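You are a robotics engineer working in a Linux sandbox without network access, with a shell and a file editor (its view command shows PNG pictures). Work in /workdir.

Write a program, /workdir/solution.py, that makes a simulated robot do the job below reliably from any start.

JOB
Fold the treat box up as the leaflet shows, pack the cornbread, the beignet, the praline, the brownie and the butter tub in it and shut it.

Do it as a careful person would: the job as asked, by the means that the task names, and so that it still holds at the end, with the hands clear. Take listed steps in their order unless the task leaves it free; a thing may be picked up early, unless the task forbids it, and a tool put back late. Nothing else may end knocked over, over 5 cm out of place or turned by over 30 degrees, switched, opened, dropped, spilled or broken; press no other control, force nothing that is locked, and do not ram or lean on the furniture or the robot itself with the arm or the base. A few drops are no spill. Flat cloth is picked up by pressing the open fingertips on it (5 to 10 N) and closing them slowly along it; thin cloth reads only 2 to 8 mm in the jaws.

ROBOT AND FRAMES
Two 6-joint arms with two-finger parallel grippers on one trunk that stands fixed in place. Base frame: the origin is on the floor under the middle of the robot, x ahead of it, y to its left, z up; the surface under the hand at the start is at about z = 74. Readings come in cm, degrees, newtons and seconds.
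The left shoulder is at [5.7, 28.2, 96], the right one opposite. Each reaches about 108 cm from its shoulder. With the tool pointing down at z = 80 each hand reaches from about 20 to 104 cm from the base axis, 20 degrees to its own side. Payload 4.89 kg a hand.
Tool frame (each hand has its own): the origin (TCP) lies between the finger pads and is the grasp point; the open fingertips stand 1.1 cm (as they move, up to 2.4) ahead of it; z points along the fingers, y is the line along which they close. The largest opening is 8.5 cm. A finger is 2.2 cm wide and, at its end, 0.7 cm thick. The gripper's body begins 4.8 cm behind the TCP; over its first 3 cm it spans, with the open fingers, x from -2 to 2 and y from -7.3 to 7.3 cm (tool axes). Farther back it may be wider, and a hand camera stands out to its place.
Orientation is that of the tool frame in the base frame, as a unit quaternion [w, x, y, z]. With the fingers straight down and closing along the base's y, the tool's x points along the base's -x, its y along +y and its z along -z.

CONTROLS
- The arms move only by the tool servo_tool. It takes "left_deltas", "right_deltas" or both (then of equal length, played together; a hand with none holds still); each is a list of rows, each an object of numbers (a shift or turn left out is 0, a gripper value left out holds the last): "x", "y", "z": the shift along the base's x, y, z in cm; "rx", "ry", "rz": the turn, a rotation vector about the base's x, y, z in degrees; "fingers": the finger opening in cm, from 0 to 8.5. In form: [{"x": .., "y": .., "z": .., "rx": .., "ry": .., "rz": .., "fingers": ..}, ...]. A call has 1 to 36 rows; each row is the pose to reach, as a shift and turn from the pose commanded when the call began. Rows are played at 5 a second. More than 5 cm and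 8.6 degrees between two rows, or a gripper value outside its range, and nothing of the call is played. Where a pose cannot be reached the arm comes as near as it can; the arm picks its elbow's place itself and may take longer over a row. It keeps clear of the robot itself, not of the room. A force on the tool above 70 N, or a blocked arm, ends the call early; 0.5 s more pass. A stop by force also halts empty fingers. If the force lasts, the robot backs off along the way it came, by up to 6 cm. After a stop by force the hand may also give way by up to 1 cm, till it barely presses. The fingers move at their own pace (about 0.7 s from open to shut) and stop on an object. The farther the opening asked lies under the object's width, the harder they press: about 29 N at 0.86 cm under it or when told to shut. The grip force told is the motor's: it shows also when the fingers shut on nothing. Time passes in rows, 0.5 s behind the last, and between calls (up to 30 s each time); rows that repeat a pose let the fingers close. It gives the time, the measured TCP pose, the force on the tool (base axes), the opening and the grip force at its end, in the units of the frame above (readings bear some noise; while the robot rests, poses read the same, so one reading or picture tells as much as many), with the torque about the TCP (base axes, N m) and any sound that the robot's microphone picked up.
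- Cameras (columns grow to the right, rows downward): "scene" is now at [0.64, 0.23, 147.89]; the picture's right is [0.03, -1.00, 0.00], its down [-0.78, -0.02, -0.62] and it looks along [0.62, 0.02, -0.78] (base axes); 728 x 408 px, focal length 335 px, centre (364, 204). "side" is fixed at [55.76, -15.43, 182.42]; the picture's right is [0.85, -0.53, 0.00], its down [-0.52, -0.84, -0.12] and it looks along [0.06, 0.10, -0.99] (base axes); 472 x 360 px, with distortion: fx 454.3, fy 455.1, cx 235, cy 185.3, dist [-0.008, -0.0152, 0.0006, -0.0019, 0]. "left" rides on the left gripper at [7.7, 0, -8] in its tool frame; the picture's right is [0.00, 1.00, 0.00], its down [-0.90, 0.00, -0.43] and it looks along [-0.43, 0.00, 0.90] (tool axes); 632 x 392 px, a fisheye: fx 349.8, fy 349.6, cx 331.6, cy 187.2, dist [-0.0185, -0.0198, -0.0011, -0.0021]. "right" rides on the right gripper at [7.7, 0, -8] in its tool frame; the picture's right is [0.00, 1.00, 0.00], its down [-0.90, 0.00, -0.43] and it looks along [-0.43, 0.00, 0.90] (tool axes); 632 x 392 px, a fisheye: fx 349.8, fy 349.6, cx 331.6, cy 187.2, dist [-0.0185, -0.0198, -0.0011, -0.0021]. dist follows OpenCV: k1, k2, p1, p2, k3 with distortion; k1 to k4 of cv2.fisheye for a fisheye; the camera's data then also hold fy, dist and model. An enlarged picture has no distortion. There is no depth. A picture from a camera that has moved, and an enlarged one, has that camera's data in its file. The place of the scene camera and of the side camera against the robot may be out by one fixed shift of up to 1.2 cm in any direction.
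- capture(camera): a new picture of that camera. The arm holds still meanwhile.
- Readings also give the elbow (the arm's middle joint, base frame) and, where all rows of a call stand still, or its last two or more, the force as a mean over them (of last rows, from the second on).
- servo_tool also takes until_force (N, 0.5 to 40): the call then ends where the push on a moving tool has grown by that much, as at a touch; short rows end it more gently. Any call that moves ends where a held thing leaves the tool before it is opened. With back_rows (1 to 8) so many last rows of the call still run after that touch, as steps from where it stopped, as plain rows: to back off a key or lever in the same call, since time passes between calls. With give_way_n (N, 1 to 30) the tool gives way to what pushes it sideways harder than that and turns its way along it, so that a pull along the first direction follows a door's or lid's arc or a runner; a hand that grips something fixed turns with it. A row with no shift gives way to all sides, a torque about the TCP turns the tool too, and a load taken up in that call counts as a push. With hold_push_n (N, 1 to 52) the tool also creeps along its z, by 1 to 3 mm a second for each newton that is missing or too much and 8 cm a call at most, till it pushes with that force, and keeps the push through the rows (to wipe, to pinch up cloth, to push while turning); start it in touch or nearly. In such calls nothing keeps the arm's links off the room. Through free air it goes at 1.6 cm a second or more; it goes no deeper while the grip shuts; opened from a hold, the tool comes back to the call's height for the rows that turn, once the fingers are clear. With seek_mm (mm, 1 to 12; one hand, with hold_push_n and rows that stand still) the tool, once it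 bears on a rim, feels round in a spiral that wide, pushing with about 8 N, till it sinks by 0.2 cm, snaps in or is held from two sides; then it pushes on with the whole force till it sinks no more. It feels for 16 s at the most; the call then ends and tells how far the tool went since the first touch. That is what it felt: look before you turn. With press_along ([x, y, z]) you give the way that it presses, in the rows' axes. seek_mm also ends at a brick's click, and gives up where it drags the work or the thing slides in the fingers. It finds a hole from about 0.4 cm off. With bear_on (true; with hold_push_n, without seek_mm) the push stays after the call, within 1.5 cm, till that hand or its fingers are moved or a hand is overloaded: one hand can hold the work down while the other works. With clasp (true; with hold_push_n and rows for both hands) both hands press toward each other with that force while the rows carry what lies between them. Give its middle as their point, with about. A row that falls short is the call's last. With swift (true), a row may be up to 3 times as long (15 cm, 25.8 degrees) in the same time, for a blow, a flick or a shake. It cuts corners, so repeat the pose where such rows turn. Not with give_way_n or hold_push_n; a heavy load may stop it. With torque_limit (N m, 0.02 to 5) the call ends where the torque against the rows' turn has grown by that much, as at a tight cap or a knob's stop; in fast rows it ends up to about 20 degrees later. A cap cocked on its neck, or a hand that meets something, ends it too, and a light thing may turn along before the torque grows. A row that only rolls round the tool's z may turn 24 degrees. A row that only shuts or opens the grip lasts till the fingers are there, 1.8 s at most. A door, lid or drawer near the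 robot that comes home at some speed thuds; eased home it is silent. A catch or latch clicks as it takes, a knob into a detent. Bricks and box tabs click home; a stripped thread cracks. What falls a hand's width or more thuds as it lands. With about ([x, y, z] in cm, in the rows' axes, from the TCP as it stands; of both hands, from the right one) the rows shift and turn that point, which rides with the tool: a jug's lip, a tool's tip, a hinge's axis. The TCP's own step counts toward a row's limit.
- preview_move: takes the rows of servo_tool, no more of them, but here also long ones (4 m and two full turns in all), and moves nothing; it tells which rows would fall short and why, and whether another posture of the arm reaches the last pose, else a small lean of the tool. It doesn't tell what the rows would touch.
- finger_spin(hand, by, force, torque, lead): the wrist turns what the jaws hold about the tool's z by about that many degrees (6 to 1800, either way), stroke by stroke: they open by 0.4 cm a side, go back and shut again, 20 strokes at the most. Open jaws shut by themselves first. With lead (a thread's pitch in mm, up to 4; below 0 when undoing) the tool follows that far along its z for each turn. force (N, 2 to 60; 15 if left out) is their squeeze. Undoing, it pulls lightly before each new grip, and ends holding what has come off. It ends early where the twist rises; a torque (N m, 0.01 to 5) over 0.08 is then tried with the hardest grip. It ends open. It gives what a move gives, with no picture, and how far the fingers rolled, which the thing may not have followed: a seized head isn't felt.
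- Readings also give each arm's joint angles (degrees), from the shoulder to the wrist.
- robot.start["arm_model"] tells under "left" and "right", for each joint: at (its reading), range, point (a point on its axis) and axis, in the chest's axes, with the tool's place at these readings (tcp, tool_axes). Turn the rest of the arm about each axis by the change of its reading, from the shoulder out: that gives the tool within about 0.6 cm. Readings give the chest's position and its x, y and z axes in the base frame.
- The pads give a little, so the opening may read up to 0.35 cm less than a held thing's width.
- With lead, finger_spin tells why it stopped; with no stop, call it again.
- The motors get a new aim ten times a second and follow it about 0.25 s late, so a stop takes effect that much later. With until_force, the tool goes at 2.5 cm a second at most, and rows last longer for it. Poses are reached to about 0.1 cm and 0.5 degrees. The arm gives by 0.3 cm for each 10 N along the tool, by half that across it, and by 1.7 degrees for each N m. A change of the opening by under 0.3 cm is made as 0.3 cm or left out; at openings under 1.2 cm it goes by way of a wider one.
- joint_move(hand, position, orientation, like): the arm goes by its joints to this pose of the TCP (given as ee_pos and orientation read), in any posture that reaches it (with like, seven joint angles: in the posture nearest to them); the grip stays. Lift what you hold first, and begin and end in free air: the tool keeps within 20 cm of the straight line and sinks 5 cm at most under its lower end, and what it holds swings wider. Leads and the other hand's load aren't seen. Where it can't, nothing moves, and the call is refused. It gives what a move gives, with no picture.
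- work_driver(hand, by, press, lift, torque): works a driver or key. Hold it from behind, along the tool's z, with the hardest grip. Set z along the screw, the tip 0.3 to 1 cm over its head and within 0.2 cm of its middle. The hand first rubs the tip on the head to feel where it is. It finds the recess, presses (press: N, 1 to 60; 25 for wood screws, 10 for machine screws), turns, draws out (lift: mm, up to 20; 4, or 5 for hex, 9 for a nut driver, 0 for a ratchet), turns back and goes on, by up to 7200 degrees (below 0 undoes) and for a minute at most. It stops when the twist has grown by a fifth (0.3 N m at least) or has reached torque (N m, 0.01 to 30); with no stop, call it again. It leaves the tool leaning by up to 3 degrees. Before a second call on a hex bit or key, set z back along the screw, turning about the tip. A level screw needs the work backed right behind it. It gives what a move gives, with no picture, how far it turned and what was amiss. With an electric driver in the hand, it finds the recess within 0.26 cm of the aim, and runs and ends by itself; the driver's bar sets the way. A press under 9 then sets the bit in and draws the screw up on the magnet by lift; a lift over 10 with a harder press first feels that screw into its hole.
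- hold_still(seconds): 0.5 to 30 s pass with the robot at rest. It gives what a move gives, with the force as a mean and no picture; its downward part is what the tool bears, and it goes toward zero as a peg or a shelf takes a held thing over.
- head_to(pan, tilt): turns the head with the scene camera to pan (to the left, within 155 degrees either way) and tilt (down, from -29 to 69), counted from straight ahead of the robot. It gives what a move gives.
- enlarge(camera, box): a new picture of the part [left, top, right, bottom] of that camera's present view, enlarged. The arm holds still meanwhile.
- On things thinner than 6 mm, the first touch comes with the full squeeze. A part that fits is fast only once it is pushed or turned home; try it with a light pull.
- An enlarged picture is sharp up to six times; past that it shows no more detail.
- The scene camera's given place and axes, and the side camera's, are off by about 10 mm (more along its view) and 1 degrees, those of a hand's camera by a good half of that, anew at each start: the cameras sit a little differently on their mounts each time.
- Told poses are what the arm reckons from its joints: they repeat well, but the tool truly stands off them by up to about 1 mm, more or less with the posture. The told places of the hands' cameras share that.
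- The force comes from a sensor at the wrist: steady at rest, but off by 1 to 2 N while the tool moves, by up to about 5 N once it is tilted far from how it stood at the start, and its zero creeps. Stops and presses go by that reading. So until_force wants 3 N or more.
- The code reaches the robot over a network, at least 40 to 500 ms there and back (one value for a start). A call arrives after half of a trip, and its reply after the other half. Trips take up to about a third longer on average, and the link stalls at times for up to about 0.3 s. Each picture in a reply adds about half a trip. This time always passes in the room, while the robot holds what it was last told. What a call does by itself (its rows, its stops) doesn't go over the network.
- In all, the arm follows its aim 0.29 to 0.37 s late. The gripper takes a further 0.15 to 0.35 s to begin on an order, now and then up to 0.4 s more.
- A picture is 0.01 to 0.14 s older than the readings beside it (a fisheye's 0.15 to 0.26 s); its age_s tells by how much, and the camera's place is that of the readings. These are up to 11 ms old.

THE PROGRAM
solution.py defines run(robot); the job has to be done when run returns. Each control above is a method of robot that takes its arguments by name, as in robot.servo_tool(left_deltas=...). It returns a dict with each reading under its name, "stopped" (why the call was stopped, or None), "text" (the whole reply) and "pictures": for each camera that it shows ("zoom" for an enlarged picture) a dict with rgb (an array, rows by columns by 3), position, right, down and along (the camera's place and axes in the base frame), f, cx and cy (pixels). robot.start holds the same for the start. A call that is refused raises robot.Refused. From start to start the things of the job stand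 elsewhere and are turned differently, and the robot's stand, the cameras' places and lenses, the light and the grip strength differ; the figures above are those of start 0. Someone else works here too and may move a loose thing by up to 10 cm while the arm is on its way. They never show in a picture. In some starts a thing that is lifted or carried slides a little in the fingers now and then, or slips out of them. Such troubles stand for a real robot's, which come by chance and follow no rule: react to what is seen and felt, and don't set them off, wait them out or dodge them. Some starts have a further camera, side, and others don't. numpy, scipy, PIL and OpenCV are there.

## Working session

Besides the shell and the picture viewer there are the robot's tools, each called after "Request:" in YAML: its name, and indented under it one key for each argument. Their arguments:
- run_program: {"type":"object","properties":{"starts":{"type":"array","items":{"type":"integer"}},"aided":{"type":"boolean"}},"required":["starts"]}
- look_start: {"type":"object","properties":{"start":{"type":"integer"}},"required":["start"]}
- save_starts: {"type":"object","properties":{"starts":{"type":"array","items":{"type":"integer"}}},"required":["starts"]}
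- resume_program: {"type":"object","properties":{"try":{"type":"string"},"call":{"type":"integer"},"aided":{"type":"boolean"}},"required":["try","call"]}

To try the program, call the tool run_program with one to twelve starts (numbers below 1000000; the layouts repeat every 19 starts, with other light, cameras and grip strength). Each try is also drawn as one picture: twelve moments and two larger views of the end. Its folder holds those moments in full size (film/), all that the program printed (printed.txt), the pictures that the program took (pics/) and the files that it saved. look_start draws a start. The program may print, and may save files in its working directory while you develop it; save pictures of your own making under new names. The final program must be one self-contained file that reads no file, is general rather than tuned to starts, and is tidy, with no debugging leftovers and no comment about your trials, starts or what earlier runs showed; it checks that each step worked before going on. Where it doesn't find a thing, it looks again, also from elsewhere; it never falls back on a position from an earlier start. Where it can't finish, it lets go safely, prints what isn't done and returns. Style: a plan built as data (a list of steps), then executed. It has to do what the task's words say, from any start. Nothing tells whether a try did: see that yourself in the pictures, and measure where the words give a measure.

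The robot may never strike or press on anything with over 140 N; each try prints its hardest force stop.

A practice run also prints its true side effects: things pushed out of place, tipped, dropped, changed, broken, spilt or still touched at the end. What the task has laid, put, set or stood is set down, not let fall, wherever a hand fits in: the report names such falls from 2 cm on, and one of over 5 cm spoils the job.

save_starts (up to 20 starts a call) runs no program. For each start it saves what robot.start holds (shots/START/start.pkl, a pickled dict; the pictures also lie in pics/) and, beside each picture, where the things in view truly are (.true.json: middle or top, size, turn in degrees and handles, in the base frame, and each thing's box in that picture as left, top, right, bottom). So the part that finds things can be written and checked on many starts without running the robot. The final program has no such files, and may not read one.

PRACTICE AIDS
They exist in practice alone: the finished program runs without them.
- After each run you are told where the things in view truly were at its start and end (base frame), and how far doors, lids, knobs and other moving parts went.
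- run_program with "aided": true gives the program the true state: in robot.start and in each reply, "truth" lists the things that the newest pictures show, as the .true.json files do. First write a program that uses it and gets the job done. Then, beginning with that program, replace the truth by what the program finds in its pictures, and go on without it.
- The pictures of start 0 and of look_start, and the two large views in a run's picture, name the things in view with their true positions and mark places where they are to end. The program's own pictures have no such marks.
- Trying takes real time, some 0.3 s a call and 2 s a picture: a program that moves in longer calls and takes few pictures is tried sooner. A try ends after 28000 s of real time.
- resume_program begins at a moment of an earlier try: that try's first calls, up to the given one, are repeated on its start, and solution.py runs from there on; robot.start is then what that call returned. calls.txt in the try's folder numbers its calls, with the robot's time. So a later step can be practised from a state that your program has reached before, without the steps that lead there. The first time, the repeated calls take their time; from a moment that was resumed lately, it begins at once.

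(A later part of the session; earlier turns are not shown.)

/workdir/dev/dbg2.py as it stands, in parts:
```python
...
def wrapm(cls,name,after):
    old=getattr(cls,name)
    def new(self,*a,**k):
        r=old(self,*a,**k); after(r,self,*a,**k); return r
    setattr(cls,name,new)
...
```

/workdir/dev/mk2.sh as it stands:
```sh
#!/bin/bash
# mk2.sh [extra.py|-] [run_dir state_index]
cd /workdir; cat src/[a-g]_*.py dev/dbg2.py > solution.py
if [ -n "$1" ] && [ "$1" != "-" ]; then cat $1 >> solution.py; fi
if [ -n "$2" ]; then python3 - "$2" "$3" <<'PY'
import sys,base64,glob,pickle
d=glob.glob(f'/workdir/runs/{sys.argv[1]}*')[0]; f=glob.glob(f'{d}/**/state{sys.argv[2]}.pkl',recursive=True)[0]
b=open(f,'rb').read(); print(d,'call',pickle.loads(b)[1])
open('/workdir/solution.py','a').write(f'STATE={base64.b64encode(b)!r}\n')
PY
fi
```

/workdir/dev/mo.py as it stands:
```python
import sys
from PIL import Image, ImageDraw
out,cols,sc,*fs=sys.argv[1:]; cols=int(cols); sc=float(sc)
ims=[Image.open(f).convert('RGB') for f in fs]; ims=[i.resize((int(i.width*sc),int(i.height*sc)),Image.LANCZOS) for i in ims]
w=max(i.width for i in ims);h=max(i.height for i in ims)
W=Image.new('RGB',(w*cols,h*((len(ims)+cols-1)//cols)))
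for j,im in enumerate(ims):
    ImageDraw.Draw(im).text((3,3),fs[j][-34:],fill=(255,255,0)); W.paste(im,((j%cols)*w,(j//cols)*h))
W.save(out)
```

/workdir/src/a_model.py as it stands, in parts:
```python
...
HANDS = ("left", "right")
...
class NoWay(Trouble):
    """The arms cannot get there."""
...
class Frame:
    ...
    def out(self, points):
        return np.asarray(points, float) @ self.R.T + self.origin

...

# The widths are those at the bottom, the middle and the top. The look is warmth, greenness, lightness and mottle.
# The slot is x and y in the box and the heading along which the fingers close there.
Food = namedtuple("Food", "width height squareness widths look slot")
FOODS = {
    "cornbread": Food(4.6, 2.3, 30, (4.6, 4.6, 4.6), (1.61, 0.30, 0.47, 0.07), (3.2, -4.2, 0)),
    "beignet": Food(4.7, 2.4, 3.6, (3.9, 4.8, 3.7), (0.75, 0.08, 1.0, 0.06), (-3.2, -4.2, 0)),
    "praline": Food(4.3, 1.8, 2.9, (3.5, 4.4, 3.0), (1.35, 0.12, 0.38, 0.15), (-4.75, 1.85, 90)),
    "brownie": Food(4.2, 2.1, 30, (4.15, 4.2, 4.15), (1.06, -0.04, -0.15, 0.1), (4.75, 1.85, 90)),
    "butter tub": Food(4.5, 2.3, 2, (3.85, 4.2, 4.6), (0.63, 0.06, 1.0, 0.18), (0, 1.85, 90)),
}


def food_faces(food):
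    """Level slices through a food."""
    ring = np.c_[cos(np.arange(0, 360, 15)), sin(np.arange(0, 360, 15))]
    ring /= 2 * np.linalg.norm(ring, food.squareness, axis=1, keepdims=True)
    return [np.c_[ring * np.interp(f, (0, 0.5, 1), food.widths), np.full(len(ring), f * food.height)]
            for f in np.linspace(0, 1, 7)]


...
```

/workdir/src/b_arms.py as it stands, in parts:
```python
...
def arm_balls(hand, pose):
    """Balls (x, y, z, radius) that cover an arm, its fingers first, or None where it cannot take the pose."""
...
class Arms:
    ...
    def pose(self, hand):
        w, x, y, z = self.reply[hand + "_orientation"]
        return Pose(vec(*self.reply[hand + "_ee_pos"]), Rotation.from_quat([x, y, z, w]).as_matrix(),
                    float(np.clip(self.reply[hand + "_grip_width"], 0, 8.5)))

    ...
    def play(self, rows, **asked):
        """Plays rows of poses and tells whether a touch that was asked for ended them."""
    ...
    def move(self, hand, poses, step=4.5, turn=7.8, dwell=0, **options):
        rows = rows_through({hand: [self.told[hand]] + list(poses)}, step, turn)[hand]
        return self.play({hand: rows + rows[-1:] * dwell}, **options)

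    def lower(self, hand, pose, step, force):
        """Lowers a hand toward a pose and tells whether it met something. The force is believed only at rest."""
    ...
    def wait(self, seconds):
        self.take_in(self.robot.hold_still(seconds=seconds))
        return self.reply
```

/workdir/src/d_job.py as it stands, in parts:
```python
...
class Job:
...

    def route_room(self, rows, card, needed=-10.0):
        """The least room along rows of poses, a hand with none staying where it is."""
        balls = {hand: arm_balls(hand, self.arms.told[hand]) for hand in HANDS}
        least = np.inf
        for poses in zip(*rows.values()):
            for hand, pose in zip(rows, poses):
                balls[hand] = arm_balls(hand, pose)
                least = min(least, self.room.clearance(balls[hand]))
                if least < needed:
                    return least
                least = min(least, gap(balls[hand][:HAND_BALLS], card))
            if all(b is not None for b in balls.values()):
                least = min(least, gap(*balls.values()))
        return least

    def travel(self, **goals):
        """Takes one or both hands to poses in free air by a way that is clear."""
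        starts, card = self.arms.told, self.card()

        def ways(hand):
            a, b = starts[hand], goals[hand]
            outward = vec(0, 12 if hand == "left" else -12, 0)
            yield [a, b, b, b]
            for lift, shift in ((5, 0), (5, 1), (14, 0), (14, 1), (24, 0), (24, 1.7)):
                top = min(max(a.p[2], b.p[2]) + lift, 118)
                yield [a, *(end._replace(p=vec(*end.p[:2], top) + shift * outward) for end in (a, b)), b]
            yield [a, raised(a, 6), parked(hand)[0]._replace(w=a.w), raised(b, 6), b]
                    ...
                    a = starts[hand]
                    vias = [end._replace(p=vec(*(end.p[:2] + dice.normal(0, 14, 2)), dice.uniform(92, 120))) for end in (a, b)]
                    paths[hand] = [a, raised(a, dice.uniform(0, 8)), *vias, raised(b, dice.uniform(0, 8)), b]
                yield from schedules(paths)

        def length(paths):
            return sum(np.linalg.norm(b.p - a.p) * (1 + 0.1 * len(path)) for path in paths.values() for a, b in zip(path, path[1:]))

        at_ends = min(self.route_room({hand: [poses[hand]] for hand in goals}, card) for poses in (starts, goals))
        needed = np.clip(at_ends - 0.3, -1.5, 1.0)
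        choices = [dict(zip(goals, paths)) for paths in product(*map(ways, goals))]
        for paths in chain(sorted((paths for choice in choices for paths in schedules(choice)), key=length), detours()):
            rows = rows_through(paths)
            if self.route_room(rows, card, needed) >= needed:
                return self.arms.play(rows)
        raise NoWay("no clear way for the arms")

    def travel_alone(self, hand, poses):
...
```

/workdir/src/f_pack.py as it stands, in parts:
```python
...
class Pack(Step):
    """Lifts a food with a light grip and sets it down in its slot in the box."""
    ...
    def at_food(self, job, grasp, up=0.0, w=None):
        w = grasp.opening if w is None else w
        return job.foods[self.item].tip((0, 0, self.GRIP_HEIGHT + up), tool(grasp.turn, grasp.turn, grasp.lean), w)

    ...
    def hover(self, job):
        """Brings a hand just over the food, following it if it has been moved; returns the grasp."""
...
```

Request:
resume_program:
  try: "059_start27"
  call: 53
  aided: true

```text
start 27: the program ran to its end; ended at 206 s after 72 calls; force stops 0; side effects: none; picture: runs/061_start27/film.png
truly, at the start (base frame, cm): treat box middle [35.7, -15.6, 74.1], turned -165.0 degrees; cornbread middle [35.5, 17.1, 75.9], turned 97.0 degrees; treat box inside top [35.7, -15.7, 74.2], turned -165.0 degrees; beignet middle [34.7, 33.1, 76.0], turned 96.0 degrees; praline middle [27.1, 20.7, 75.7], turned 113.0 degrees; brownie middle [35.1, 25.1, 75.8], turned 87.0 degrees; butter tub middle [26.7, 28.7, 75.9], turned 93.0 degrees; door lever middle [67.2, 71.1, 102.1], turned to -0.0 degrees (shut 0.0, open 40.0); treat box left side middle [46.6, -12.6, 74.1], turned to -0.0 degrees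 (shut 90.0, open 0.0); treat box left back ear middle [49.2, -22.4, 74.1], turned to 0.0 degrees (shut 90.0, open 0.0); treat box left front ear middle [43.9, -2.8, 74.1], turned to -0.0 degrees (shut 90.0, open 0.0); box leaflet middle [51.9, 25.5, 87.3], turned -90.0 degrees; treat box left lid wing middle [51.0, -32.5, 74.1], turned to 0.0 degrees (shut 90.0, open 0.0); treat box back wall middle [38.3, -25.4, 74.1], turned to -0.0 degrees (shut 90.0, open 0.0); treat box front wall middle [33.0, -5.7, 74.1], turned to -0.0 degrees (shut 90.0, open 0.0); treat box wall top middle [32.2, -2.9, 74.1], turned to -0.0 degrees (shut 90.0, open 0.0)
truly, at the end (base frame, cm): treat box middle [36.7, -16.3, 74.1], turned -178.0 degrees; cornbread middle [35.3, 17.1, 75.9], turned 97.0 degrees; treat box inside top [36.7, -16.4, 74.2], turned -178.0 degrees; beignet middle [34.7, 33.1, 76.0], turned 96.0 degrees; praline middle [27.1, 20.7, 75.7], turned 113.0 degrees; brownie middle [35.1, 25.1, 75.8], turned 87.0 degrees; butter tub middle [26.7, 28.7, 75.9], turned 93.0 degrees; treat box back wall middle [37.0, -26.5, 74.1], turned to -0.1 degrees (shut 90.0, open 0.0); treat box left side middle [48.0, -16.0, 74.1], turned to 0.1 degrees (shut 90.0, open 0.0); treat box left back ear middle [48.2, -26.1, 74.1], turned to 0.0 degrees (shut 90.0, open 0.0); treat box front wall middle [36.4, -6.1, 74.1], turned to -0.0 degrees (shut 90.0, open 0.0); treat box right side middle [25.4, -16.6, 74.1], turned to 0.0 degrees (shut 90.0, open 0.0); treat box right back ear middle [25.7, -26.7, 74.1], turned to -0.0 degrees (shut 90.0, open 0.0); treat box lid middle [37.2, -36.3, 74.1], turned to 0.0 degrees (shut 90.0, open 0.0); treat box left front ear middle [47.7,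 -5.9, 74.1], turned to 0.1 degrees (shut 90.0, open 0.0); treat box left lid wing middle [47.6, -36.3, 74.1], turned to 0.2 degrees (shut 90.0, open 0.0)
truly, parts that move: door lever turns from 0 (shut) to 40 (open) degrees: -0 at the start, -0 to -0 on the way, -0 at the end; treat box left side turns from 90 (shut) to 0 (open) degrees: -0 at the start, -0 to 0.1 on the way, 0.1 at the end; treat box left back ear turns from 90 (shut) to 0 (open) degrees: 0 at the start, 0 to 0 on the way, 0 at the end; treat box left front ear turns from 90 (shut) to 0 (open) degrees: -0 at the start, -0 to 0.1 on the way, 0.1 at the end; treat box left lid wing turns from 90 (shut) to 0 (open) degrees: 0 at the start, 0 to 0.2 on the way, 0.2 at the end; treat box back wall turns from 90 (shut) to 0 (open) degrees: -0 at the start, -0.1 to -0 on the way, -0.1 at the end; treat box front wall turns from 90 (shut) to 0 (open) degrees: -0 at the start, -0 to -0 on the way, -0 at the end; treat box wall top turns from 90 (shut) to 0 (open) degrees: -0 at the start, -0 to 0.7 on the way, 0.7 at the end
2 pack the cornbread #53 t101
   hover [-0.12  0.13]-0.1 left score1.2 turn90 lean0 open6.4
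open W[6.4 6.4 6.4 6.4 6.4 6.4] F[0.  0.1 0.  0.  0.1 0.1] wrist[ 0.36 -0.05 -0.05] [0.13 0.12 1.1 ] [4.6, 4.6, 2.3] []
   pre 5.15 5.21 0.1
4.60 W[4.6 4.6 4.6 4.6 4.6 4.6] F[0.1 0.1 0.2 0.1 0.  0. ] wrist[ 0.44  0.16 -0.45] [-0.07  0.14  1.1 ] [4.6, 4.6, 2.3] []
   pre 5.00 5.0 0.2
4.45 W[4.45 4.45 4.45 4.45 4.45 4.45] F[5.4 4.4 5.8 5.3 5.2 5. ] wrist[0.46 0.23 0.68] [-0.07  0.14  1.1 ] [4.6, 4.6, 2.3] []
   pre 4.90 4.92 0.0
   ! 82 ['stopped in row 5 (left hand): the held thing left the tool; the commanded pose is now the ']
4.35 W[4.35 4.35 4.35 4.35 4.35 4.35] F[0.  0.  0.1 0.  0.  0.1] wrist[ 0.   -0.11 -0.93] [-0.07  0.14  1.1 ] [4.6, 4.6, 2.3] []
   pre 4.90 4.88 0.0
4.35 W[4.35 4.35 4.35 4.35 4.35 4.35] F[0.2 0.1 0.1 0.  0.  0. ] wrist[-0.14  0.14 -0.42] [-0.07  0.14  1.1 ] [4.6, 4.6, 2.3] []
   pre 4.79 4.77 0.1
4.24 W[4.31 4.31 4.31 4.31 4.31 4.31] F[1.1 0.9 0.9 0.7 0.6 1. ] wrist[ 0.04  0.09 -0.65] [-0.07  0.14  1.2 ] [4.6, 4.6, 2.3] []
   pre 4.68 4.67 0.0
4.13 W[4.2 4.2 4.2 4.2 4.2 4.2] F[2.9 2.8 3.1 2.7 2.8 3. ] wrist[ 0.03  0.04 -0.67] [-0.07  0.14  1.2 ] [4.6, 4.6, 2.3] []
   pre 4.90 4.88 0.0
4.35 W[4.35 4.35 4.35 4.35 4.35 4.35] F[0.  0.  0.2 0.2 0.  0.1] wrist[-0.17 -0.09 -0.82] [-0.07  0.14  1.1 ] [4.6, 4.6, 2.3] []
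t: 190.4
left_ee_pos: [35.35, 16.98, 77.78]
left_orientation: [-0.001, 0.663, 0.748, 0.001]
left_wrist_force: [0.1, -0.2, -0.7]
left_mean force: [-0.17, -0.09, -0.82]
left_wrist_torque: [0.05, -0.01, 0.01]
left_grip_width: 4.35
left_finger_force: 0.1
left_joint angles: [20.2, 12.9, 0.0, 141.8, 154.6, 90.1, -63.0]
left_elbow: [14.6, 38.11, 137.41]
right_ee_pos: [42.01, -47.95, 107.99]
right_orientation: [0.0, 0.0, 1.0, 0.002]
right_wrist_force: [-1.5, -0.3, -0.8]
right_mean force: [-1.32, -0.2, -0.81]
right_wrist_torque: [0.04, -0.21, 0.01]
right_grip_width: 8.51
right_finger_force: 0.0
right_joint angles: [-31.1, -20.8, 0.0, 116.0, 95.1, 89.8, -31.0]
right_elbow: [-6.6, -33.61, 135.69]
chest position: [-0.01, -0.0, 96.01]
chest axes: [[1.0, 0.0, 0.0], [0.0, 1.0, 0.0], [0.0, 0.0, 1.0]]
head pan, tilt: [6.6, 63.8]
   put [-3.63 37.76  1.9 ] tilt 0 age 0
GAVE UP
```

```bash
cd /workdir && cat > dev/x5.py <<'EOF'
ATTEMPTS=1
def edit_plan(p): return p[:2]+p[17:22]
def grip(self,job,grasp):
    arms,hand=job.arms,grasp.hand; out=[]; best=None
    for w in self.food.width+0.05-np.arange(14)*0.05:
        arms.move(hand,[self.at_food(job,grasp,0,w+0.5)],dwell=3)
        arms.move(hand,[self.at_food(job,grasp,0,w)],dwell=4); f0=arms.reply[hand+'_finger_force']; r=arms.wait(0.5)
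        f=r[hand+'_finger_force']; out.append(f"{w:.2f}:{r[hand+'_grip_width']:.2f}/{f0},{f}")
        if f>1.2 and best is None: best=w
        if f>4: break
    print('    ',*out)
    w=best or w
    arms.move(hand,[self.at_food(job,grasp,0,w+0.5)],dwell=3); arms.move(hand,[self.at_food(job,grasp,0,w)],dwell=4)
    return w
Pack.grip=grip
wrapm(Pack,'grip',lambda w,s,job,g:print(f"   grip {w:.2f} reads {job.arms.pose(g.hand).w:.2f} {job.arms.reply[g.hand+'_finger_force']}N"))
import builtins
def print(*a):
    if not(a and a[0]=='   !' and 'left the tool' in str(a)): builtins.print(*a)
EOF
dev/mk2.sh dev/x5.py 059_start27 2
```

```text
/workdir/runs/059_start27 call 53
```

Request:
resume_program:
  try: "059_start27"
  call: 53
  aided: true

```text
start 27: the program ran to its end; ended at 209 s after 63 calls; force stops 0; side effects: treat cornbread broken; picture: runs/062_start27/film.png
truly, at the start (base frame, cm): treat box middle [35.7, -15.6, 74.1], turned -165.0 degrees; cornbread middle [35.5, 17.1, 75.9], turned 97.0 degrees; treat box inside top [35.7, -15.7, 74.2], turned -165.0 degrees; beignet middle [34.7, 33.1, 76.0], turned 96.0 degrees; praline middle [27.1, 20.7, 75.7], turned 113.0 degrees; brownie middle [35.1, 25.1, 75.8], turned 87.0 degrees; butter tub middle [26.7, 28.7, 75.9], turned 93.0 degrees; door lever middle [67.2, 71.1, 102.1], turned to -0.0 degrees (shut 0.0, open 40.0); treat box left side middle [46.6, -12.6, 74.1], turned to -0.0 degrees (shut 90.0, open 0.0); treat box left back ear middle [49.2, -22.4, 74.1], turned to 0.0 degrees (shut 90.0, open 0.0); treat box left front ear middle [43.9, -2.8, 74.1], turned to -0.0 degrees (shut 90.0, open 0.0); box leaflet middle [51.9, 25.5, 87.3], turned -90.0 degrees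; treat box left lid wing middle [51.0, -32.5, 74.1], turned to 0.0 degrees (shut 90.0, open 0.0); treat box back wall middle [38.3, -25.4, 74.1], turned to -0.0 degrees (shut 90.0, open 0.0); treat box front wall middle [33.0, -5.7, 74.1], turned to -0.0 degrees (shut 90.0, open 0.0); treat box wall top middle [32.2, -2.9, 74.1], turned to -0.0 degrees (shut 90.0, open 0.0)
truly, at the end (base frame, cm): treat box middle [36.7, -16.3, 74.1], turned -178.0 degrees; cornbread middle [35.3, 17.1, 75.9], turned 97.0 degrees; treat box inside top [36.7, -16.4, 74.2], turned -178.0 degrees; beignet middle [34.7, 33.1, 76.0], turned 96.0 degrees; praline middle [27.1, 20.7, 75.7], turned 113.0 degrees; brownie middle [35.1, 25.1, 75.8], turned 87.0 degrees; butter tub middle [26.7, 28.7, 75.9], turned 93.0 degrees; treat box back wall middle [37.0, -26.5, 74.1], turned to -0.1 degrees (shut 90.0, open 0.0); treat box left side middle [48.0, -16.0, 74.1], turned to 0.1 degrees (shut 90.0, open 0.0); treat box left back ear middle [48.2, -26.1, 74.1], turned to 0.0 degrees (shut 90.0, open 0.0); treat box front wall middle [36.4, -6.1, 74.1], turned to -0.0 degrees (shut 90.0, open 0.0); treat box right side middle [25.4, -16.6, 74.1], turned to 0.0 degrees (shut 90.0, open 0.0); treat box right back ear middle [25.7, -26.7, 74.1], turned to -0.0 degrees (shut 90.0, open 0.0); treat box lid middle [37.2, -36.3, 74.1], turned to 0.0 degrees (shut 90.0, open 0.0); treat box left front ear middle [47.7, -5.9, 74.1], turned to 0.1 degrees (shut 90.0, open 0.0); treat box left lid wing middle [47.6, -36.3, 74.1], turned to 0.2 degrees (shut 90.0, open 0.0)
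truly, parts that move: door lever turns from 0 (shut) to 40 (open) degrees: -0 at the start, -0 to -0 on the way, -0 at the end; treat box left side turns from 90 (shut) to 0 (open) degrees: -0 at the start, -0 to 0.1 on the way, 0.1 at the end; treat box left back ear turns from 90 (shut) to 0 (open) degrees: 0 at the start, 0 to 0 on the way, 0 at the end; treat box left front ear turns from 90 (shut) to 0 (open) degrees: -0 at the start, -0 to 0.1 on the way, 0.1 at the end; treat box left lid wing turns from 90 (shut) to 0 (open) degrees: 0 at the start, 0 to 0.2 on the way, 0.2 at the end; treat box back wall turns from 90 (shut) to 0 (open) degrees: -0 at the start, -0.1 to -0 on the way, -0.1 at the end; treat box front wall turns from 90 (shut) to 0 (open) degrees: -0 at the start, -0 to -0 on the way, -0 at the end; treat box wall top turns from 90 (shut) to 0 (open) degrees: -0 at the start, -0 to 0.7 on the way, 0.7 at the end
2 pack the cornbread #53 t101
   hover [-0.04  0.14]-0.3 left score1.2 turn90 lean0 open6.4
     4.65:4.67/0.1,0.1 4.60:4.60/0.0,0.2 4.55:4.60/0.0,0.1 4.50:4.56/0.8,0.9 4.45:4.52/2.7,2.1 4.40:4.48/2.7,3.1 4.35:4.48/3.3,3.4 4.30:4.35/0.0,0.0 4.25:4.28/0.5,0.2 4.20:4.24/1.9,1.7 4.15:4.24/0.9,0.6 4.10:4.12/1.0,1.2 4.05:4.12/0.5,0.0 4.00:4.05/0.8,1.5
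   grip 4.45 reads 4.45 0.1N
   put [-3.63 37.76  1.9 ] tilt 0 age 0
GAVE UP
```

```bash
cd /workdir && sed -i 's/if f>1.2 and best is None/if f>0.9 and best is None/; s/if f>4: break/if f>2.2: break/; s/self.food.width+0.05-np/self.food.width-0.05-np/' dev/x5.py && dev/mk2.sh dev/x5.py 059_start27 2
```

```text
/workdir/runs/059_start27 call 53
```

Request:
resume_program:
  try: "059_start27"
  call: 53
  aided: true

```text
start 27: the program ran to its end; ended at 246 s after 78 calls; force stops 0; side effects: praline was let fall 5 cm into its place; picture: runs/063_start27/film.png
truly, at the start (base frame, cm): treat box middle [35.7, -15.6, 74.1], turned -165.0 degrees; cornbread middle [35.5, 17.1, 75.9], turned 97.0 degrees; treat box inside top [35.7, -15.7, 74.2], turned -165.0 degrees; beignet middle [34.7, 33.1, 76.0], turned 96.0 degrees; praline middle [27.1, 20.7, 75.7], turned 113.0 degrees; brownie middle [35.1, 25.1, 75.8], turned 87.0 degrees; butter tub middle [26.7, 28.7, 75.9], turned 93.0 degrees; door lever middle [67.2, 71.1, 102.1], turned to -0.0 degrees (shut 0.0, open 40.0); treat box left side middle [46.6, -12.6, 74.1], turned to -0.0 degrees (shut 90.0, open 0.0); treat box left back ear middle [49.2, -22.4, 74.1], turned to 0.0 degrees (shut 90.0, open 0.0); treat box left front ear middle [43.9, -2.8, 74.1], turned to -0.0 degrees (shut 90.0, open 0.0); box leaflet middle [51.9, 25.5, 87.3], turned -90.0 degrees; treat box left lid wing middle [51.0, -32.5, 74.1], turned to 0.0 degrees (shut 90.0, open 0.0); treat box back wall middle [38.3, -25.4, 74.1], turned to -0.0 degrees (shut 90.0, open 0.0); treat box front wall middle [33.0, -5.7, 74.1], turned to -0.0 degrees (shut 90.0, open 0.0); treat box wall top middle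 [32.2, -2.9, 74.1], turned to -0.0 degrees (shut 90.0, open 0.0)
truly, at the end (base frame, cm): treat box middle [36.7, -16.3, 74.1], turned -179.0 degrees; cornbread middle [39.8, -20.5, 75.3], turned 91.0 degrees; treat box inside top [36.7, -16.4, 74.2], turned -179.0 degrees; beignet middle [33.4, -21.0, 75.4], turned 1.0 degrees; praline middle [32.2, -14.8, 75.1], turned 92.0 degrees; brownie middle [35.1, 25.1, 75.8], turned 87.0 degrees; butter tub middle [26.7, 28.7, 75.9], turned 93.0 degrees; treat box right side middle [25.4, -16.5, 74.1], turned to 0.1 degrees (shut 90.0, open 0.0); treat box front wall middle [36.4, -6.1, 74.1], turned to 0.0 degrees (shut 90.0, open 0.0); treat box right front ear middle [25.2, -6.4, 74.1], turned to 0.1 degrees (shut 90.0, open 0.0); treat box wall top middle [36.4, -3.1, 74.1], turned to 0.7 degrees (shut 90.0, open 0.0); treat box back wall middle [37.0, -26.4, 74.1], turned to 0.0 degrees (shut 90.0, open 0.0); treat box right back ear middle [25.7, -26.6, 74.1], turned to 0.0 degrees (shut 90.0, open 0.0); treat box inner wall middle [36.3, -0.3, 74.1], turned to -0.0 degrees (shut 90.0, open 0.0); treat box left side middle [48.0, -16.0, 74.1], turned to 0.0 degrees (shut 90.0, open 0.0); treat box left front ear middle [47.7, -5.8, 74.1], turned to 0.1 degrees (shut 90.0, open 0.0)
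truly, parts that move: door lever turns from 0 (shut) to 40 (open) degrees: -0 at the start, -0 to -0 on the way, -0 at the end; treat box left side turns from 90 (shut) to 0 (open) degrees: -0 at the start, -0 to 0.1 on the way, 0 at the end; treat box left back ear turns from 90 (shut) to 0 (open) degrees: 0 at the start, 0 to 0 on the way, 0 at the end; treat box left front ear turns from 90 (shut) to 0 (open) degrees: -0 at the start, -0 to 0.1 on the way, 0.1 at the end; treat box left lid wing turns from 90 (shut) to 0 (open) degrees: 0 at the start, 0 to 0.2 on the way, 0.2 at the end; treat box back wall turns from 90 (shut) to 0 (open) degrees: -0 at the start, -0.1 to -0 on the way, 0 at the end; treat box front wall turns from 90 (shut) to 0 (open) degrees: -0 at the start, -0 to -0 on the way, 0 at the end; treat box wall top turns from 90 (shut) to 0 (open) degrees: -0 at the start, -0 to 0.7 on the way, 0.7 at the end
2 pack the cornbread #53 t101
   hover [-0.06  0.14]-0.3 left score1.2 turn90 lean0 open6.4
     4.55:4.60/0.3,0.3 4.50:4.56/1.1,1.0 4.45:4.52/2.4,2.8
   grip 4.50 reads 4.56 1.0N
   put [-0.06  0.06  1.4 ] tilt 0 age 0
3 pack the beignet #78 t147
   hover [-0.18  0.09]+2.3 left score1.2 turn180 lean0 open6.5
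     4.65:4.64/0.1,0.5 4.60:4.64/0.2,0.5 4.55:4.60/1.2,1.5 4.50:4.56/2.8,2.6
   grip 4.55 reads 4.60 1.5N
   put [-0.07 -0.28  1.4 ] tilt 0 age 0
4 pack the praline #103 t196
   hover [0.06 0.41]+4.3 right score1.2 turn90 lean0 open6.1
     4.25:4.31/1.6,1.7 4.20:4.28/1.9,2.7
   grip 4.25 reads 4.31 1.0N
   put [ 0.43 -0.1   1.1 ] tilt 0 age 0
GAVE UP
```

```bash
cd /workdir && cat > dev/x5.py <<'EOF'
ATTEMPTS=1
def edit_plan(p): return p[:2]+p[17:22]
def attempt(self,job):
    arms,grasp=job.arms,self.hover(job); hand=grasp.hand; out=[]; top=0
    arms.move(hand,[self.at_food(job,grasp,self.HOVER)],dwell=1); arms.lower(hand,self.at_food(job,grasp),0.3,3.5)
    for w in self.food.width-0.05-np.arange(12)*0.05:
        arms.move(hand,[self.at_food(job,grasp,0,w+0.5)],dwell=3)
        arms.move(hand,[self.at_food(job,grasp,0,w)],dwell=4); f0=arms.reply[hand+'_finger_force']; r=arms.wait(0.5)
        f=(f0+r[hand+'_finger_force'])/2; out.append(f"{w:.2f}:{r[hand+'_grip_width']:.2f}/{f:.1f}")
        if f<top-1.5 or f>9: break
        top=max(top,f)
    print('    ',*out)
    arms.move(hand,[self.at_food(job,grasp)],dwell=3); arms.move(hand,[self.at_food(job,grasp,7)])
    job.packed.append(self.item)
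Pack.attempt=attempt
Pack.review=lambda s,j:True
import builtins
def print(*a):
    if not(a and a[0]=='   !' and 'left the tool' in str(a)): builtins.print(*a)
EOF
dev/mk2.sh dev/x5.py 059_start23 2
```

```text
/workdir/runs/059_start23 call 39
```

Request:
resume_program:
  try: "059_start23"
  call: 39
  aided: true

```text
start 23: the program ran to its end; ended at 407 s after 202 calls; force stops 0; side effects: none; picture: runs/064_start23/film.png
truly, at the start (base frame, cm): treat box middle [46.2, -26.1, 74.1], turned 169.0 degrees; cornbread middle [31.0, 19.3, 75.9], turned -86.0 degrees; treat box inside top [46.1, -26.2, 74.2], turned 169.0 degrees; beignet middle [30.9, 3.3, 76.0], turned -87.0 degrees; praline middle [39.1, 15.2, 75.7], turned -70.0 degrees; brownie middle [30.9, 11.3, 75.8], turned -96.0 degrees; butter tub middle [39.1, 7.2, 75.9], turned -90.0 degrees; treat box front wall middle [48.2, -16.2, 74.1], turned to -0.0 degrees (shut 90.0, open 0.0); treat box left front ear middle [59.2, -18.4, 74.1], turned to -0.0 degrees (shut 90.0, open 0.0); treat box wall top middle [48.7, -13.3, 74.1], turned to -0.0 degrees (shut 90.0, open 0.0); treat box inner wall middle [49.3, -10.4, 74.1], turned to -0.0 degrees (shut 90.0, open 0.0); treat box left side middle [57.2, -28.4, 74.1], turned to -0.0 degrees (shut 90.0, open 0.0); box leaflet middle [56.6, 14.4, 87.3], turned -89.0 degrees; treat box right front ear middle [37.1, -13.9, 74.1], turned to -0.0 degrees (shut 90.0, open 0.0); treat box right side middle [35.1, -23.9, 74.1], turned to -0.0 degrees (shut 90.0, open 0.0); treat box back wall middle [44.1, -36.1, 74.1], turned to -0.0 degrees (shut 90.0, open 0.0)
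truly, at the end (base frame, cm): treat box middle [42.0, -27.0, 74.1], turned 177.0 degrees; cornbread middle [30.9, 19.2, 75.9], turned -86.0 degrees; treat box inside top [42.0, -27.2, 74.2], turned 177.0 degrees; beignet middle [30.9, 3.2, 76.0], turned -89.0 degrees; praline middle [39.2, 15.2, 75.7], turned -71.0 degrees; brownie middle [30.9, 11.2, 75.8], turned -96.0 degrees; butter tub middle [39.2, 7.2, 75.9], turned -91.0 degrees; teal cutting board middle [34.9, 11.2, 74.4], turned -90.0 degrees; box leaflet middle [56.6, 14.4, 87.3], turned -89.0 degrees; treat box inner wall middle [42.7, -11.1, 74.2], turned to -0.0 degrees (shut 90.0, open 0.0); treat box wall top middle [42.6, -13.9, 74.1], turned to 1.2 degrees (shut 90.0, open 0.0); treat box front wall middle [42.5, -16.9, 74.1], turned to -0.0 degrees (shut 90.0, open 0.0); treat box right front ear middle [31.2, -16.4, 74.1], turned to 0.0 degrees (shut 90.0, open 0.0); treat box left front ear middle [53.7, -17.4, 74.1], turned to 0.0 degrees (shut 90.0, open 0.0); treat box right side middle [30.7, -26.5, 74.1], turned to 0.0 degrees (shut 90.0, open 0.0); treat box left side middle [53.3, -27.5, 74.1], turned to 0.0 degrees (shut 90.0, open 0.0)
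truly, parts that move: treat box front wall turns from 90 (shut) to 0 (open) degrees: -0 at the start, -0 to -0 on the way, -0 at the end; treat box left front ear turns from 90 (shut) to 0 (open) degrees: -0 at the start, -0 to -0 on the way, 0 at the end; treat box wall top turns from 90 (shut) to 0 (open) degrees: -0 at the start, -0 to 1.2 on the way, 1.2 at the end; treat box inner wall turns from 90 (shut) to 0 (open) degrees: -0 at the start, -0 to -0 on the way, -0 at the end; treat box left side turns from 90 (shut) to 0 (open) degrees: -0 at the start, -0 to -0 on the way, 0 at the end; treat box right front ear turns from 90 (shut) to 0 (open) degrees: -0 at the start, -0 to -0 on the way, 0 at the end; treat box right side turns from 90 (shut) to 0 (open) degrees: -0 at the start, -0 to -0 on the way, 0 at the end; treat box back wall turns from 90 (shut) to 0 (open) degrees: -0 at the start, -0.1 to -0 on the way, -0.1 at the end
2 pack the cornbread #39 t72
   hover [ 0.26 -0.09]-0.1 left score1.2 turn90 lean0 open6.4
     4.55:4.59/1.2 4.50:4.56/1.5 4.45:4.51/2.5 4.40:4.51/2.4 4.35:4.45/4.2 4.30:4.45/5.5 4.25:4.45/4.8 4.20:4.40/5.4 4.15:4.37/8.6 4.10:4.31/9.9
3 pack the beignet #79 t137
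   hover [0.12 0.  ]-1.5 left score1.2 turn90 lean0 open6.5
     4.65:4.68/0.1 4.60:4.56/0.1 4.55:4.56/0.1 4.50:4.48/0.1 4.45:4.48/0.1 4.40:4.45/1.4 4.35:4.45/0.5 4.30:4.37/1.1 4.25:4.28/1.1 4.20:4.28/2.2 4.15:4.23/2.6 4.10:4.20/0.7
4 pack the praline #125 t213
   hover [-0.03 -0.08]-1.5 left score1.2 turn0 lean0 open6.1
     4.25:4.28/0.0 4.20:4.23/1.4 4.15:4.20/1.9 4.10:4.17/2.6 4.05:4.12/1.6 4.00:4.09/2.3 3.95:4.00/5.2 3.90:4.03/4.3 3.85:4.00/5.4 3.80:4.00/6.0 3.75:4.00/7.5 3.70:3.95/10.3
5 pack the brownie #169 t286
   hover [ 0.05 -0.08]-0.3 left score1.2 turn0 lean0 open6.0
     4.15:4.20/0.1 4.10:4.17/1.0 4.05:4.09/1.4 4.00:4.00/1.1 3.95:3.92/1.2 3.90:3.92/1.2 3.85:3.89/1.1 3.80:3.84/1.7 3.75:3.81/2.2 3.70:3.56/4.2 3.65:3.72/0.6
6 pack the butter tub #210 t354
   hover [ 0.2  -0.11]+8.9 right score1.2 turn210 lean0 open6.3
     4.45:4.45/0.7 4.40:4.45/0.1 4.35:4.45/1.8 4.30:4.48/5.0 4.25:4.45/8.0 4.20:4.45/6.6 4.15:4.45/11.6
ALL DONE t406
```

```bash
cd /workdir && ls runs/055_start14/pics/*.png | tail -22 | sed 's/.*\///' | tr '\n' ' '; grep -E "^[0-9]+ " runs/055_start14/printed.txt | tail -8; ls runs/055_start14/*.pkl | wc -l; for s in 20 25 28; do ls runs/059_start$s/pics/*left.png | tail -1; done
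```

```text
400_left.png 401_right.png 410_left.png 411_right.png 416_left.png 417_right.png 426_left.png 427_right.png 430_left.png 433_right.png 437_left.png 440_left.png 456_left.png 480_right.png 498_left.png 523_left.png 540_left.png 541_right.png 560_left.png 561_right.png 562_scene.png 563_zoom.png 15 lift the lid off the table #345 t761
16 fold up the back wall #360 t799
17 pack the cornbread #375 t842
18 pack the beignet #400 t891
19 pack the praline #423 t932
20 pack the brownie #439 t966
21 pack the butter tub #464 t1019
22 shut the lid #479 t1052
23
runs/059_start20/pics/184_left.png
runs/059_start25/pics/186_left.png
runs/059_start28/pics/177_left.png
```

```bash
cd /workdir && python3 dev/mo.py /tmp/m.png 3 0.8 runs/055_start14/pics/{430_left,437_left,440_left,523_left,540_left,541_right}.png runs/059_start20/pics/184_left.png runs/059_start25/pics/186_left.png runs/059_start28/pics/177_left.png
```

```text
(no output)
```

View /tmp/m.png

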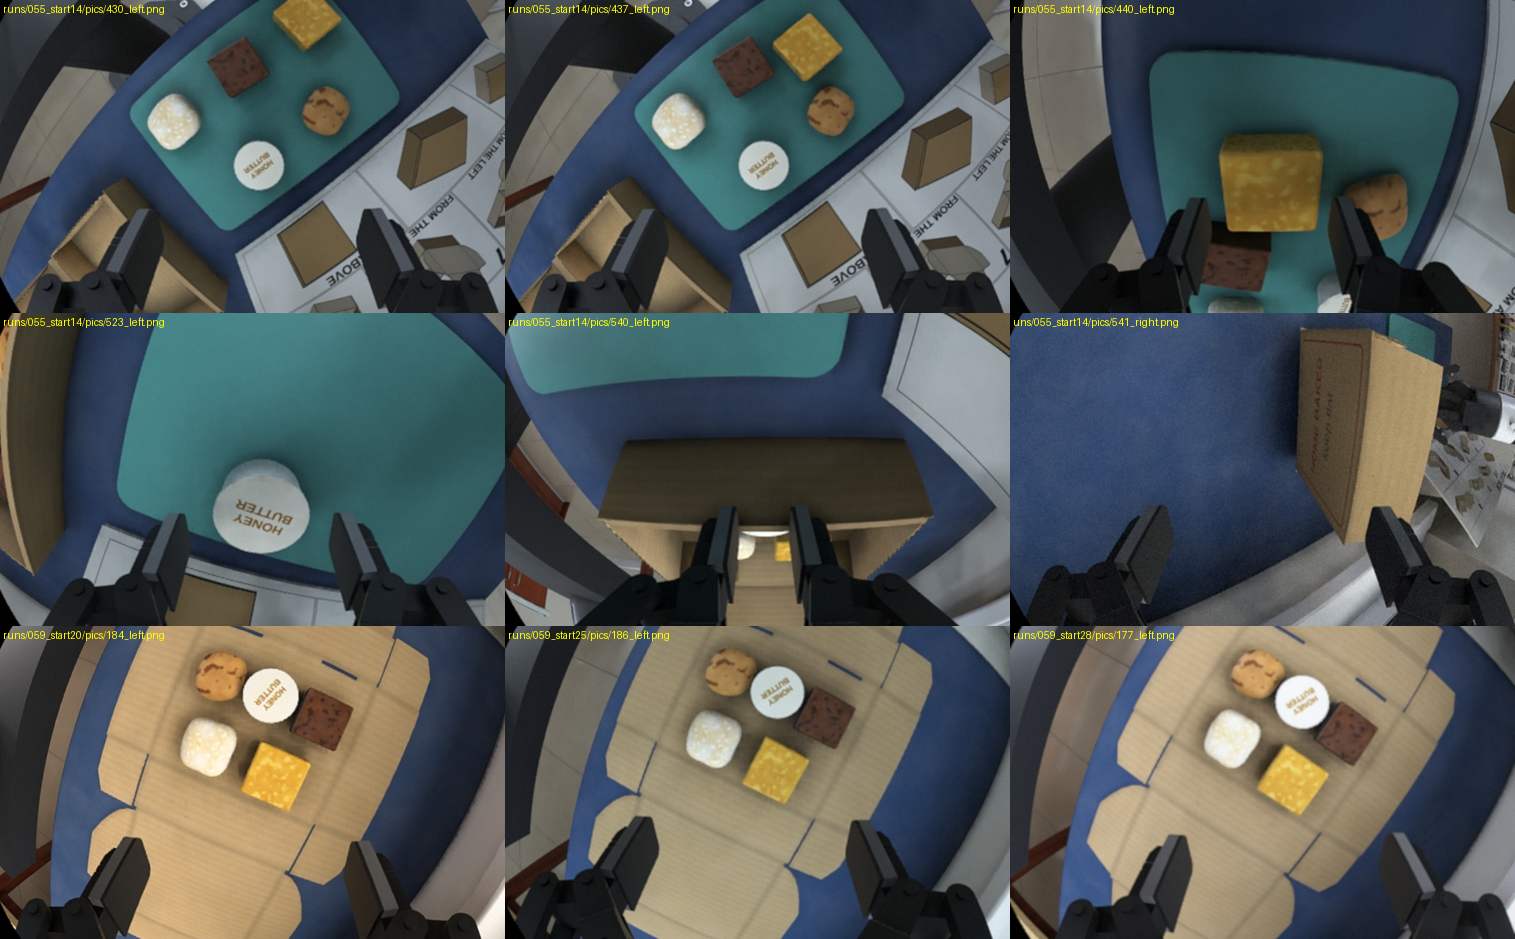

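```bash
cd /workdir && python3 - <<'EOF'
p='src/a_model.py'; s=open(p).read()
old=s[s.index("# The widths are those"):s.index("def food_faces(")]
new='''# The widths are those at the bottom, the middle and the top. The look is warmth, greenness, lightness and mottle.
# The grip is the widest and the narrowest opening to try, and the squeeze in newtons that holds without denting.
# The slot is x and y in the box and the heading along which the fingers close there.
Food = namedtuple("Food", "width height squareness widths look grip slot")
FOODS = {
    "cornbread": Food(4.6, 2.3, 30, (4.6, 4.6, 4.6), (1.61, 0.30, 0.47, 0.07), (4.47, 4.35, 1.5), (3.2, -4.2, 0)),
    "beignet": Food(4.7, 2.4, 3.6, (3.9, 4.8, 3.7), (0.75, 0.08, 1.0, 0.06), (4.5, 4.1, 2.0), (-3.2, -4.2, 0)),
    "praline": Food(4.3, 1.8, 2.9, (3.5, 4.4, 3.0), (1.35, 0.12, 0.38, 0.15), (4.08, 3.75, 3.0), (-4.75, 1.85, 90)),
    "brownie": Food(4.2, 2.1, 30, (4.15, 4.2, 4.15), (1.06, -0.04, -0.15, 0.1), (3.95, 3.75, 1.5), (4.75, 1.85, 90)),
    "butter tub": Food(4.5, 2.3, 2, (3.85, 4.2, 4.6), (0.63, 0.06, 1.0, 0.18), (4.3, 4.1, 2.5), (0, 1.85, 90)),
}


'''
s=s.replace(old,new); open(p,'w').write(s)

p='src/d_job.py'; s=open(p).read()
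s=s.replace('''    def route_room(self, rows, card, needed=-10.0):
        """The least room along rows of poses, a hand with none staying where it is."""
        balls = {hand: arm_balls(hand, self.arms.told[hand]) for hand in HANDS}
''','''    def route_room(self, starts, rows, card, needed=-10.0):
        """The least room along rows of poses, a hand with none staying at its start."""
        balls = {hand: arm_balls(hand, starts[hand]) for hand in HANDS}
''')
s=s.replace('''    def travel(self, **goals):
        """Takes one or both hands to poses in free air by a way that is clear."""
        starts, card = self.arms.told, self.card()
''','''    def route(self, starts, goals):
        """Rows that take one or both hands to poses in free air by a way that is clear."""
        card = self.card()
''')
s=s.replace("self.route_room({hand: [poses[hand]] for hand in goals}, card)","self.route_room(starts, {hand: [poses[hand]] for hand in goals}, card)")
s=s.replace('''            if self.route_room(rows, card, needed) >= needed:
                return self.arms.play(rows)
        raise NoWay("no clear way for the arms")
''','''            if self.route_room(starts, rows, card, needed) >= needed:
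                return rows
        raise NoWay("no clear way for the arms")

    def travel(self, **goals):
        self.arms.play(self.route(self.arms.told, goals))
''')
open(p,'w').write(s)
EOF
cat runs/059_start19/printed.txt | cut -c1-150 | sed -n 8,40p
```

```text
2 pack the cornbread #53 t109
   hover [0.22 0.07]+0.1 right score1.2 turn0 lean0 open6.4
   grip 4.35 reads 4.48 3.0N
   put [0.03 0.13 1.3 ] tilt 0 age 0
3 pack the beignet #71 t142
   hover [-0.    0.18]+7.7 left score1.2 turn0 lean0 open6.5
   grip 4.23 reads 4.37 3.5N
  no clear way for the arms
   put [-3.96 31.28  2.  ] tilt 0 age 0
   hover [-0.1   0.08]-2.3 left score1.2 turn180 lean0 open6.5
   grip 4.23 reads 4.37 3.7N
   put [-0.07 -0.07  1.4 ] tilt 0 age 0
4 pack the praline #117 t220
   hover [-0.02  0.17]+3.9 left score1.2 turn270 lean0 open6.1
   grip 4.05 reads 4.14 3.7N
   put [-0.27 -0.1   1.1 ] tilt 0 age 0
5 pack the brownie #132 t248
   hover [0.   0.13]+0.0 left score1.2 turn0 lean0 open6.0
   grip 3.84 reads 3.76 2.6N
   put [-0.08 -0.    1.2 ] tilt 0 age 0
6 pack the butter tub #151 t285
   hover [-0.    0.02]-34.3 left score1.2 turn45 lean0 open6.3
   grip 4.25 reads 4.45 3.7N
   put [ 0.   -0.01  1.3 ] tilt 0 age 0
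7 over #173 t323
ALL DONE t328
```

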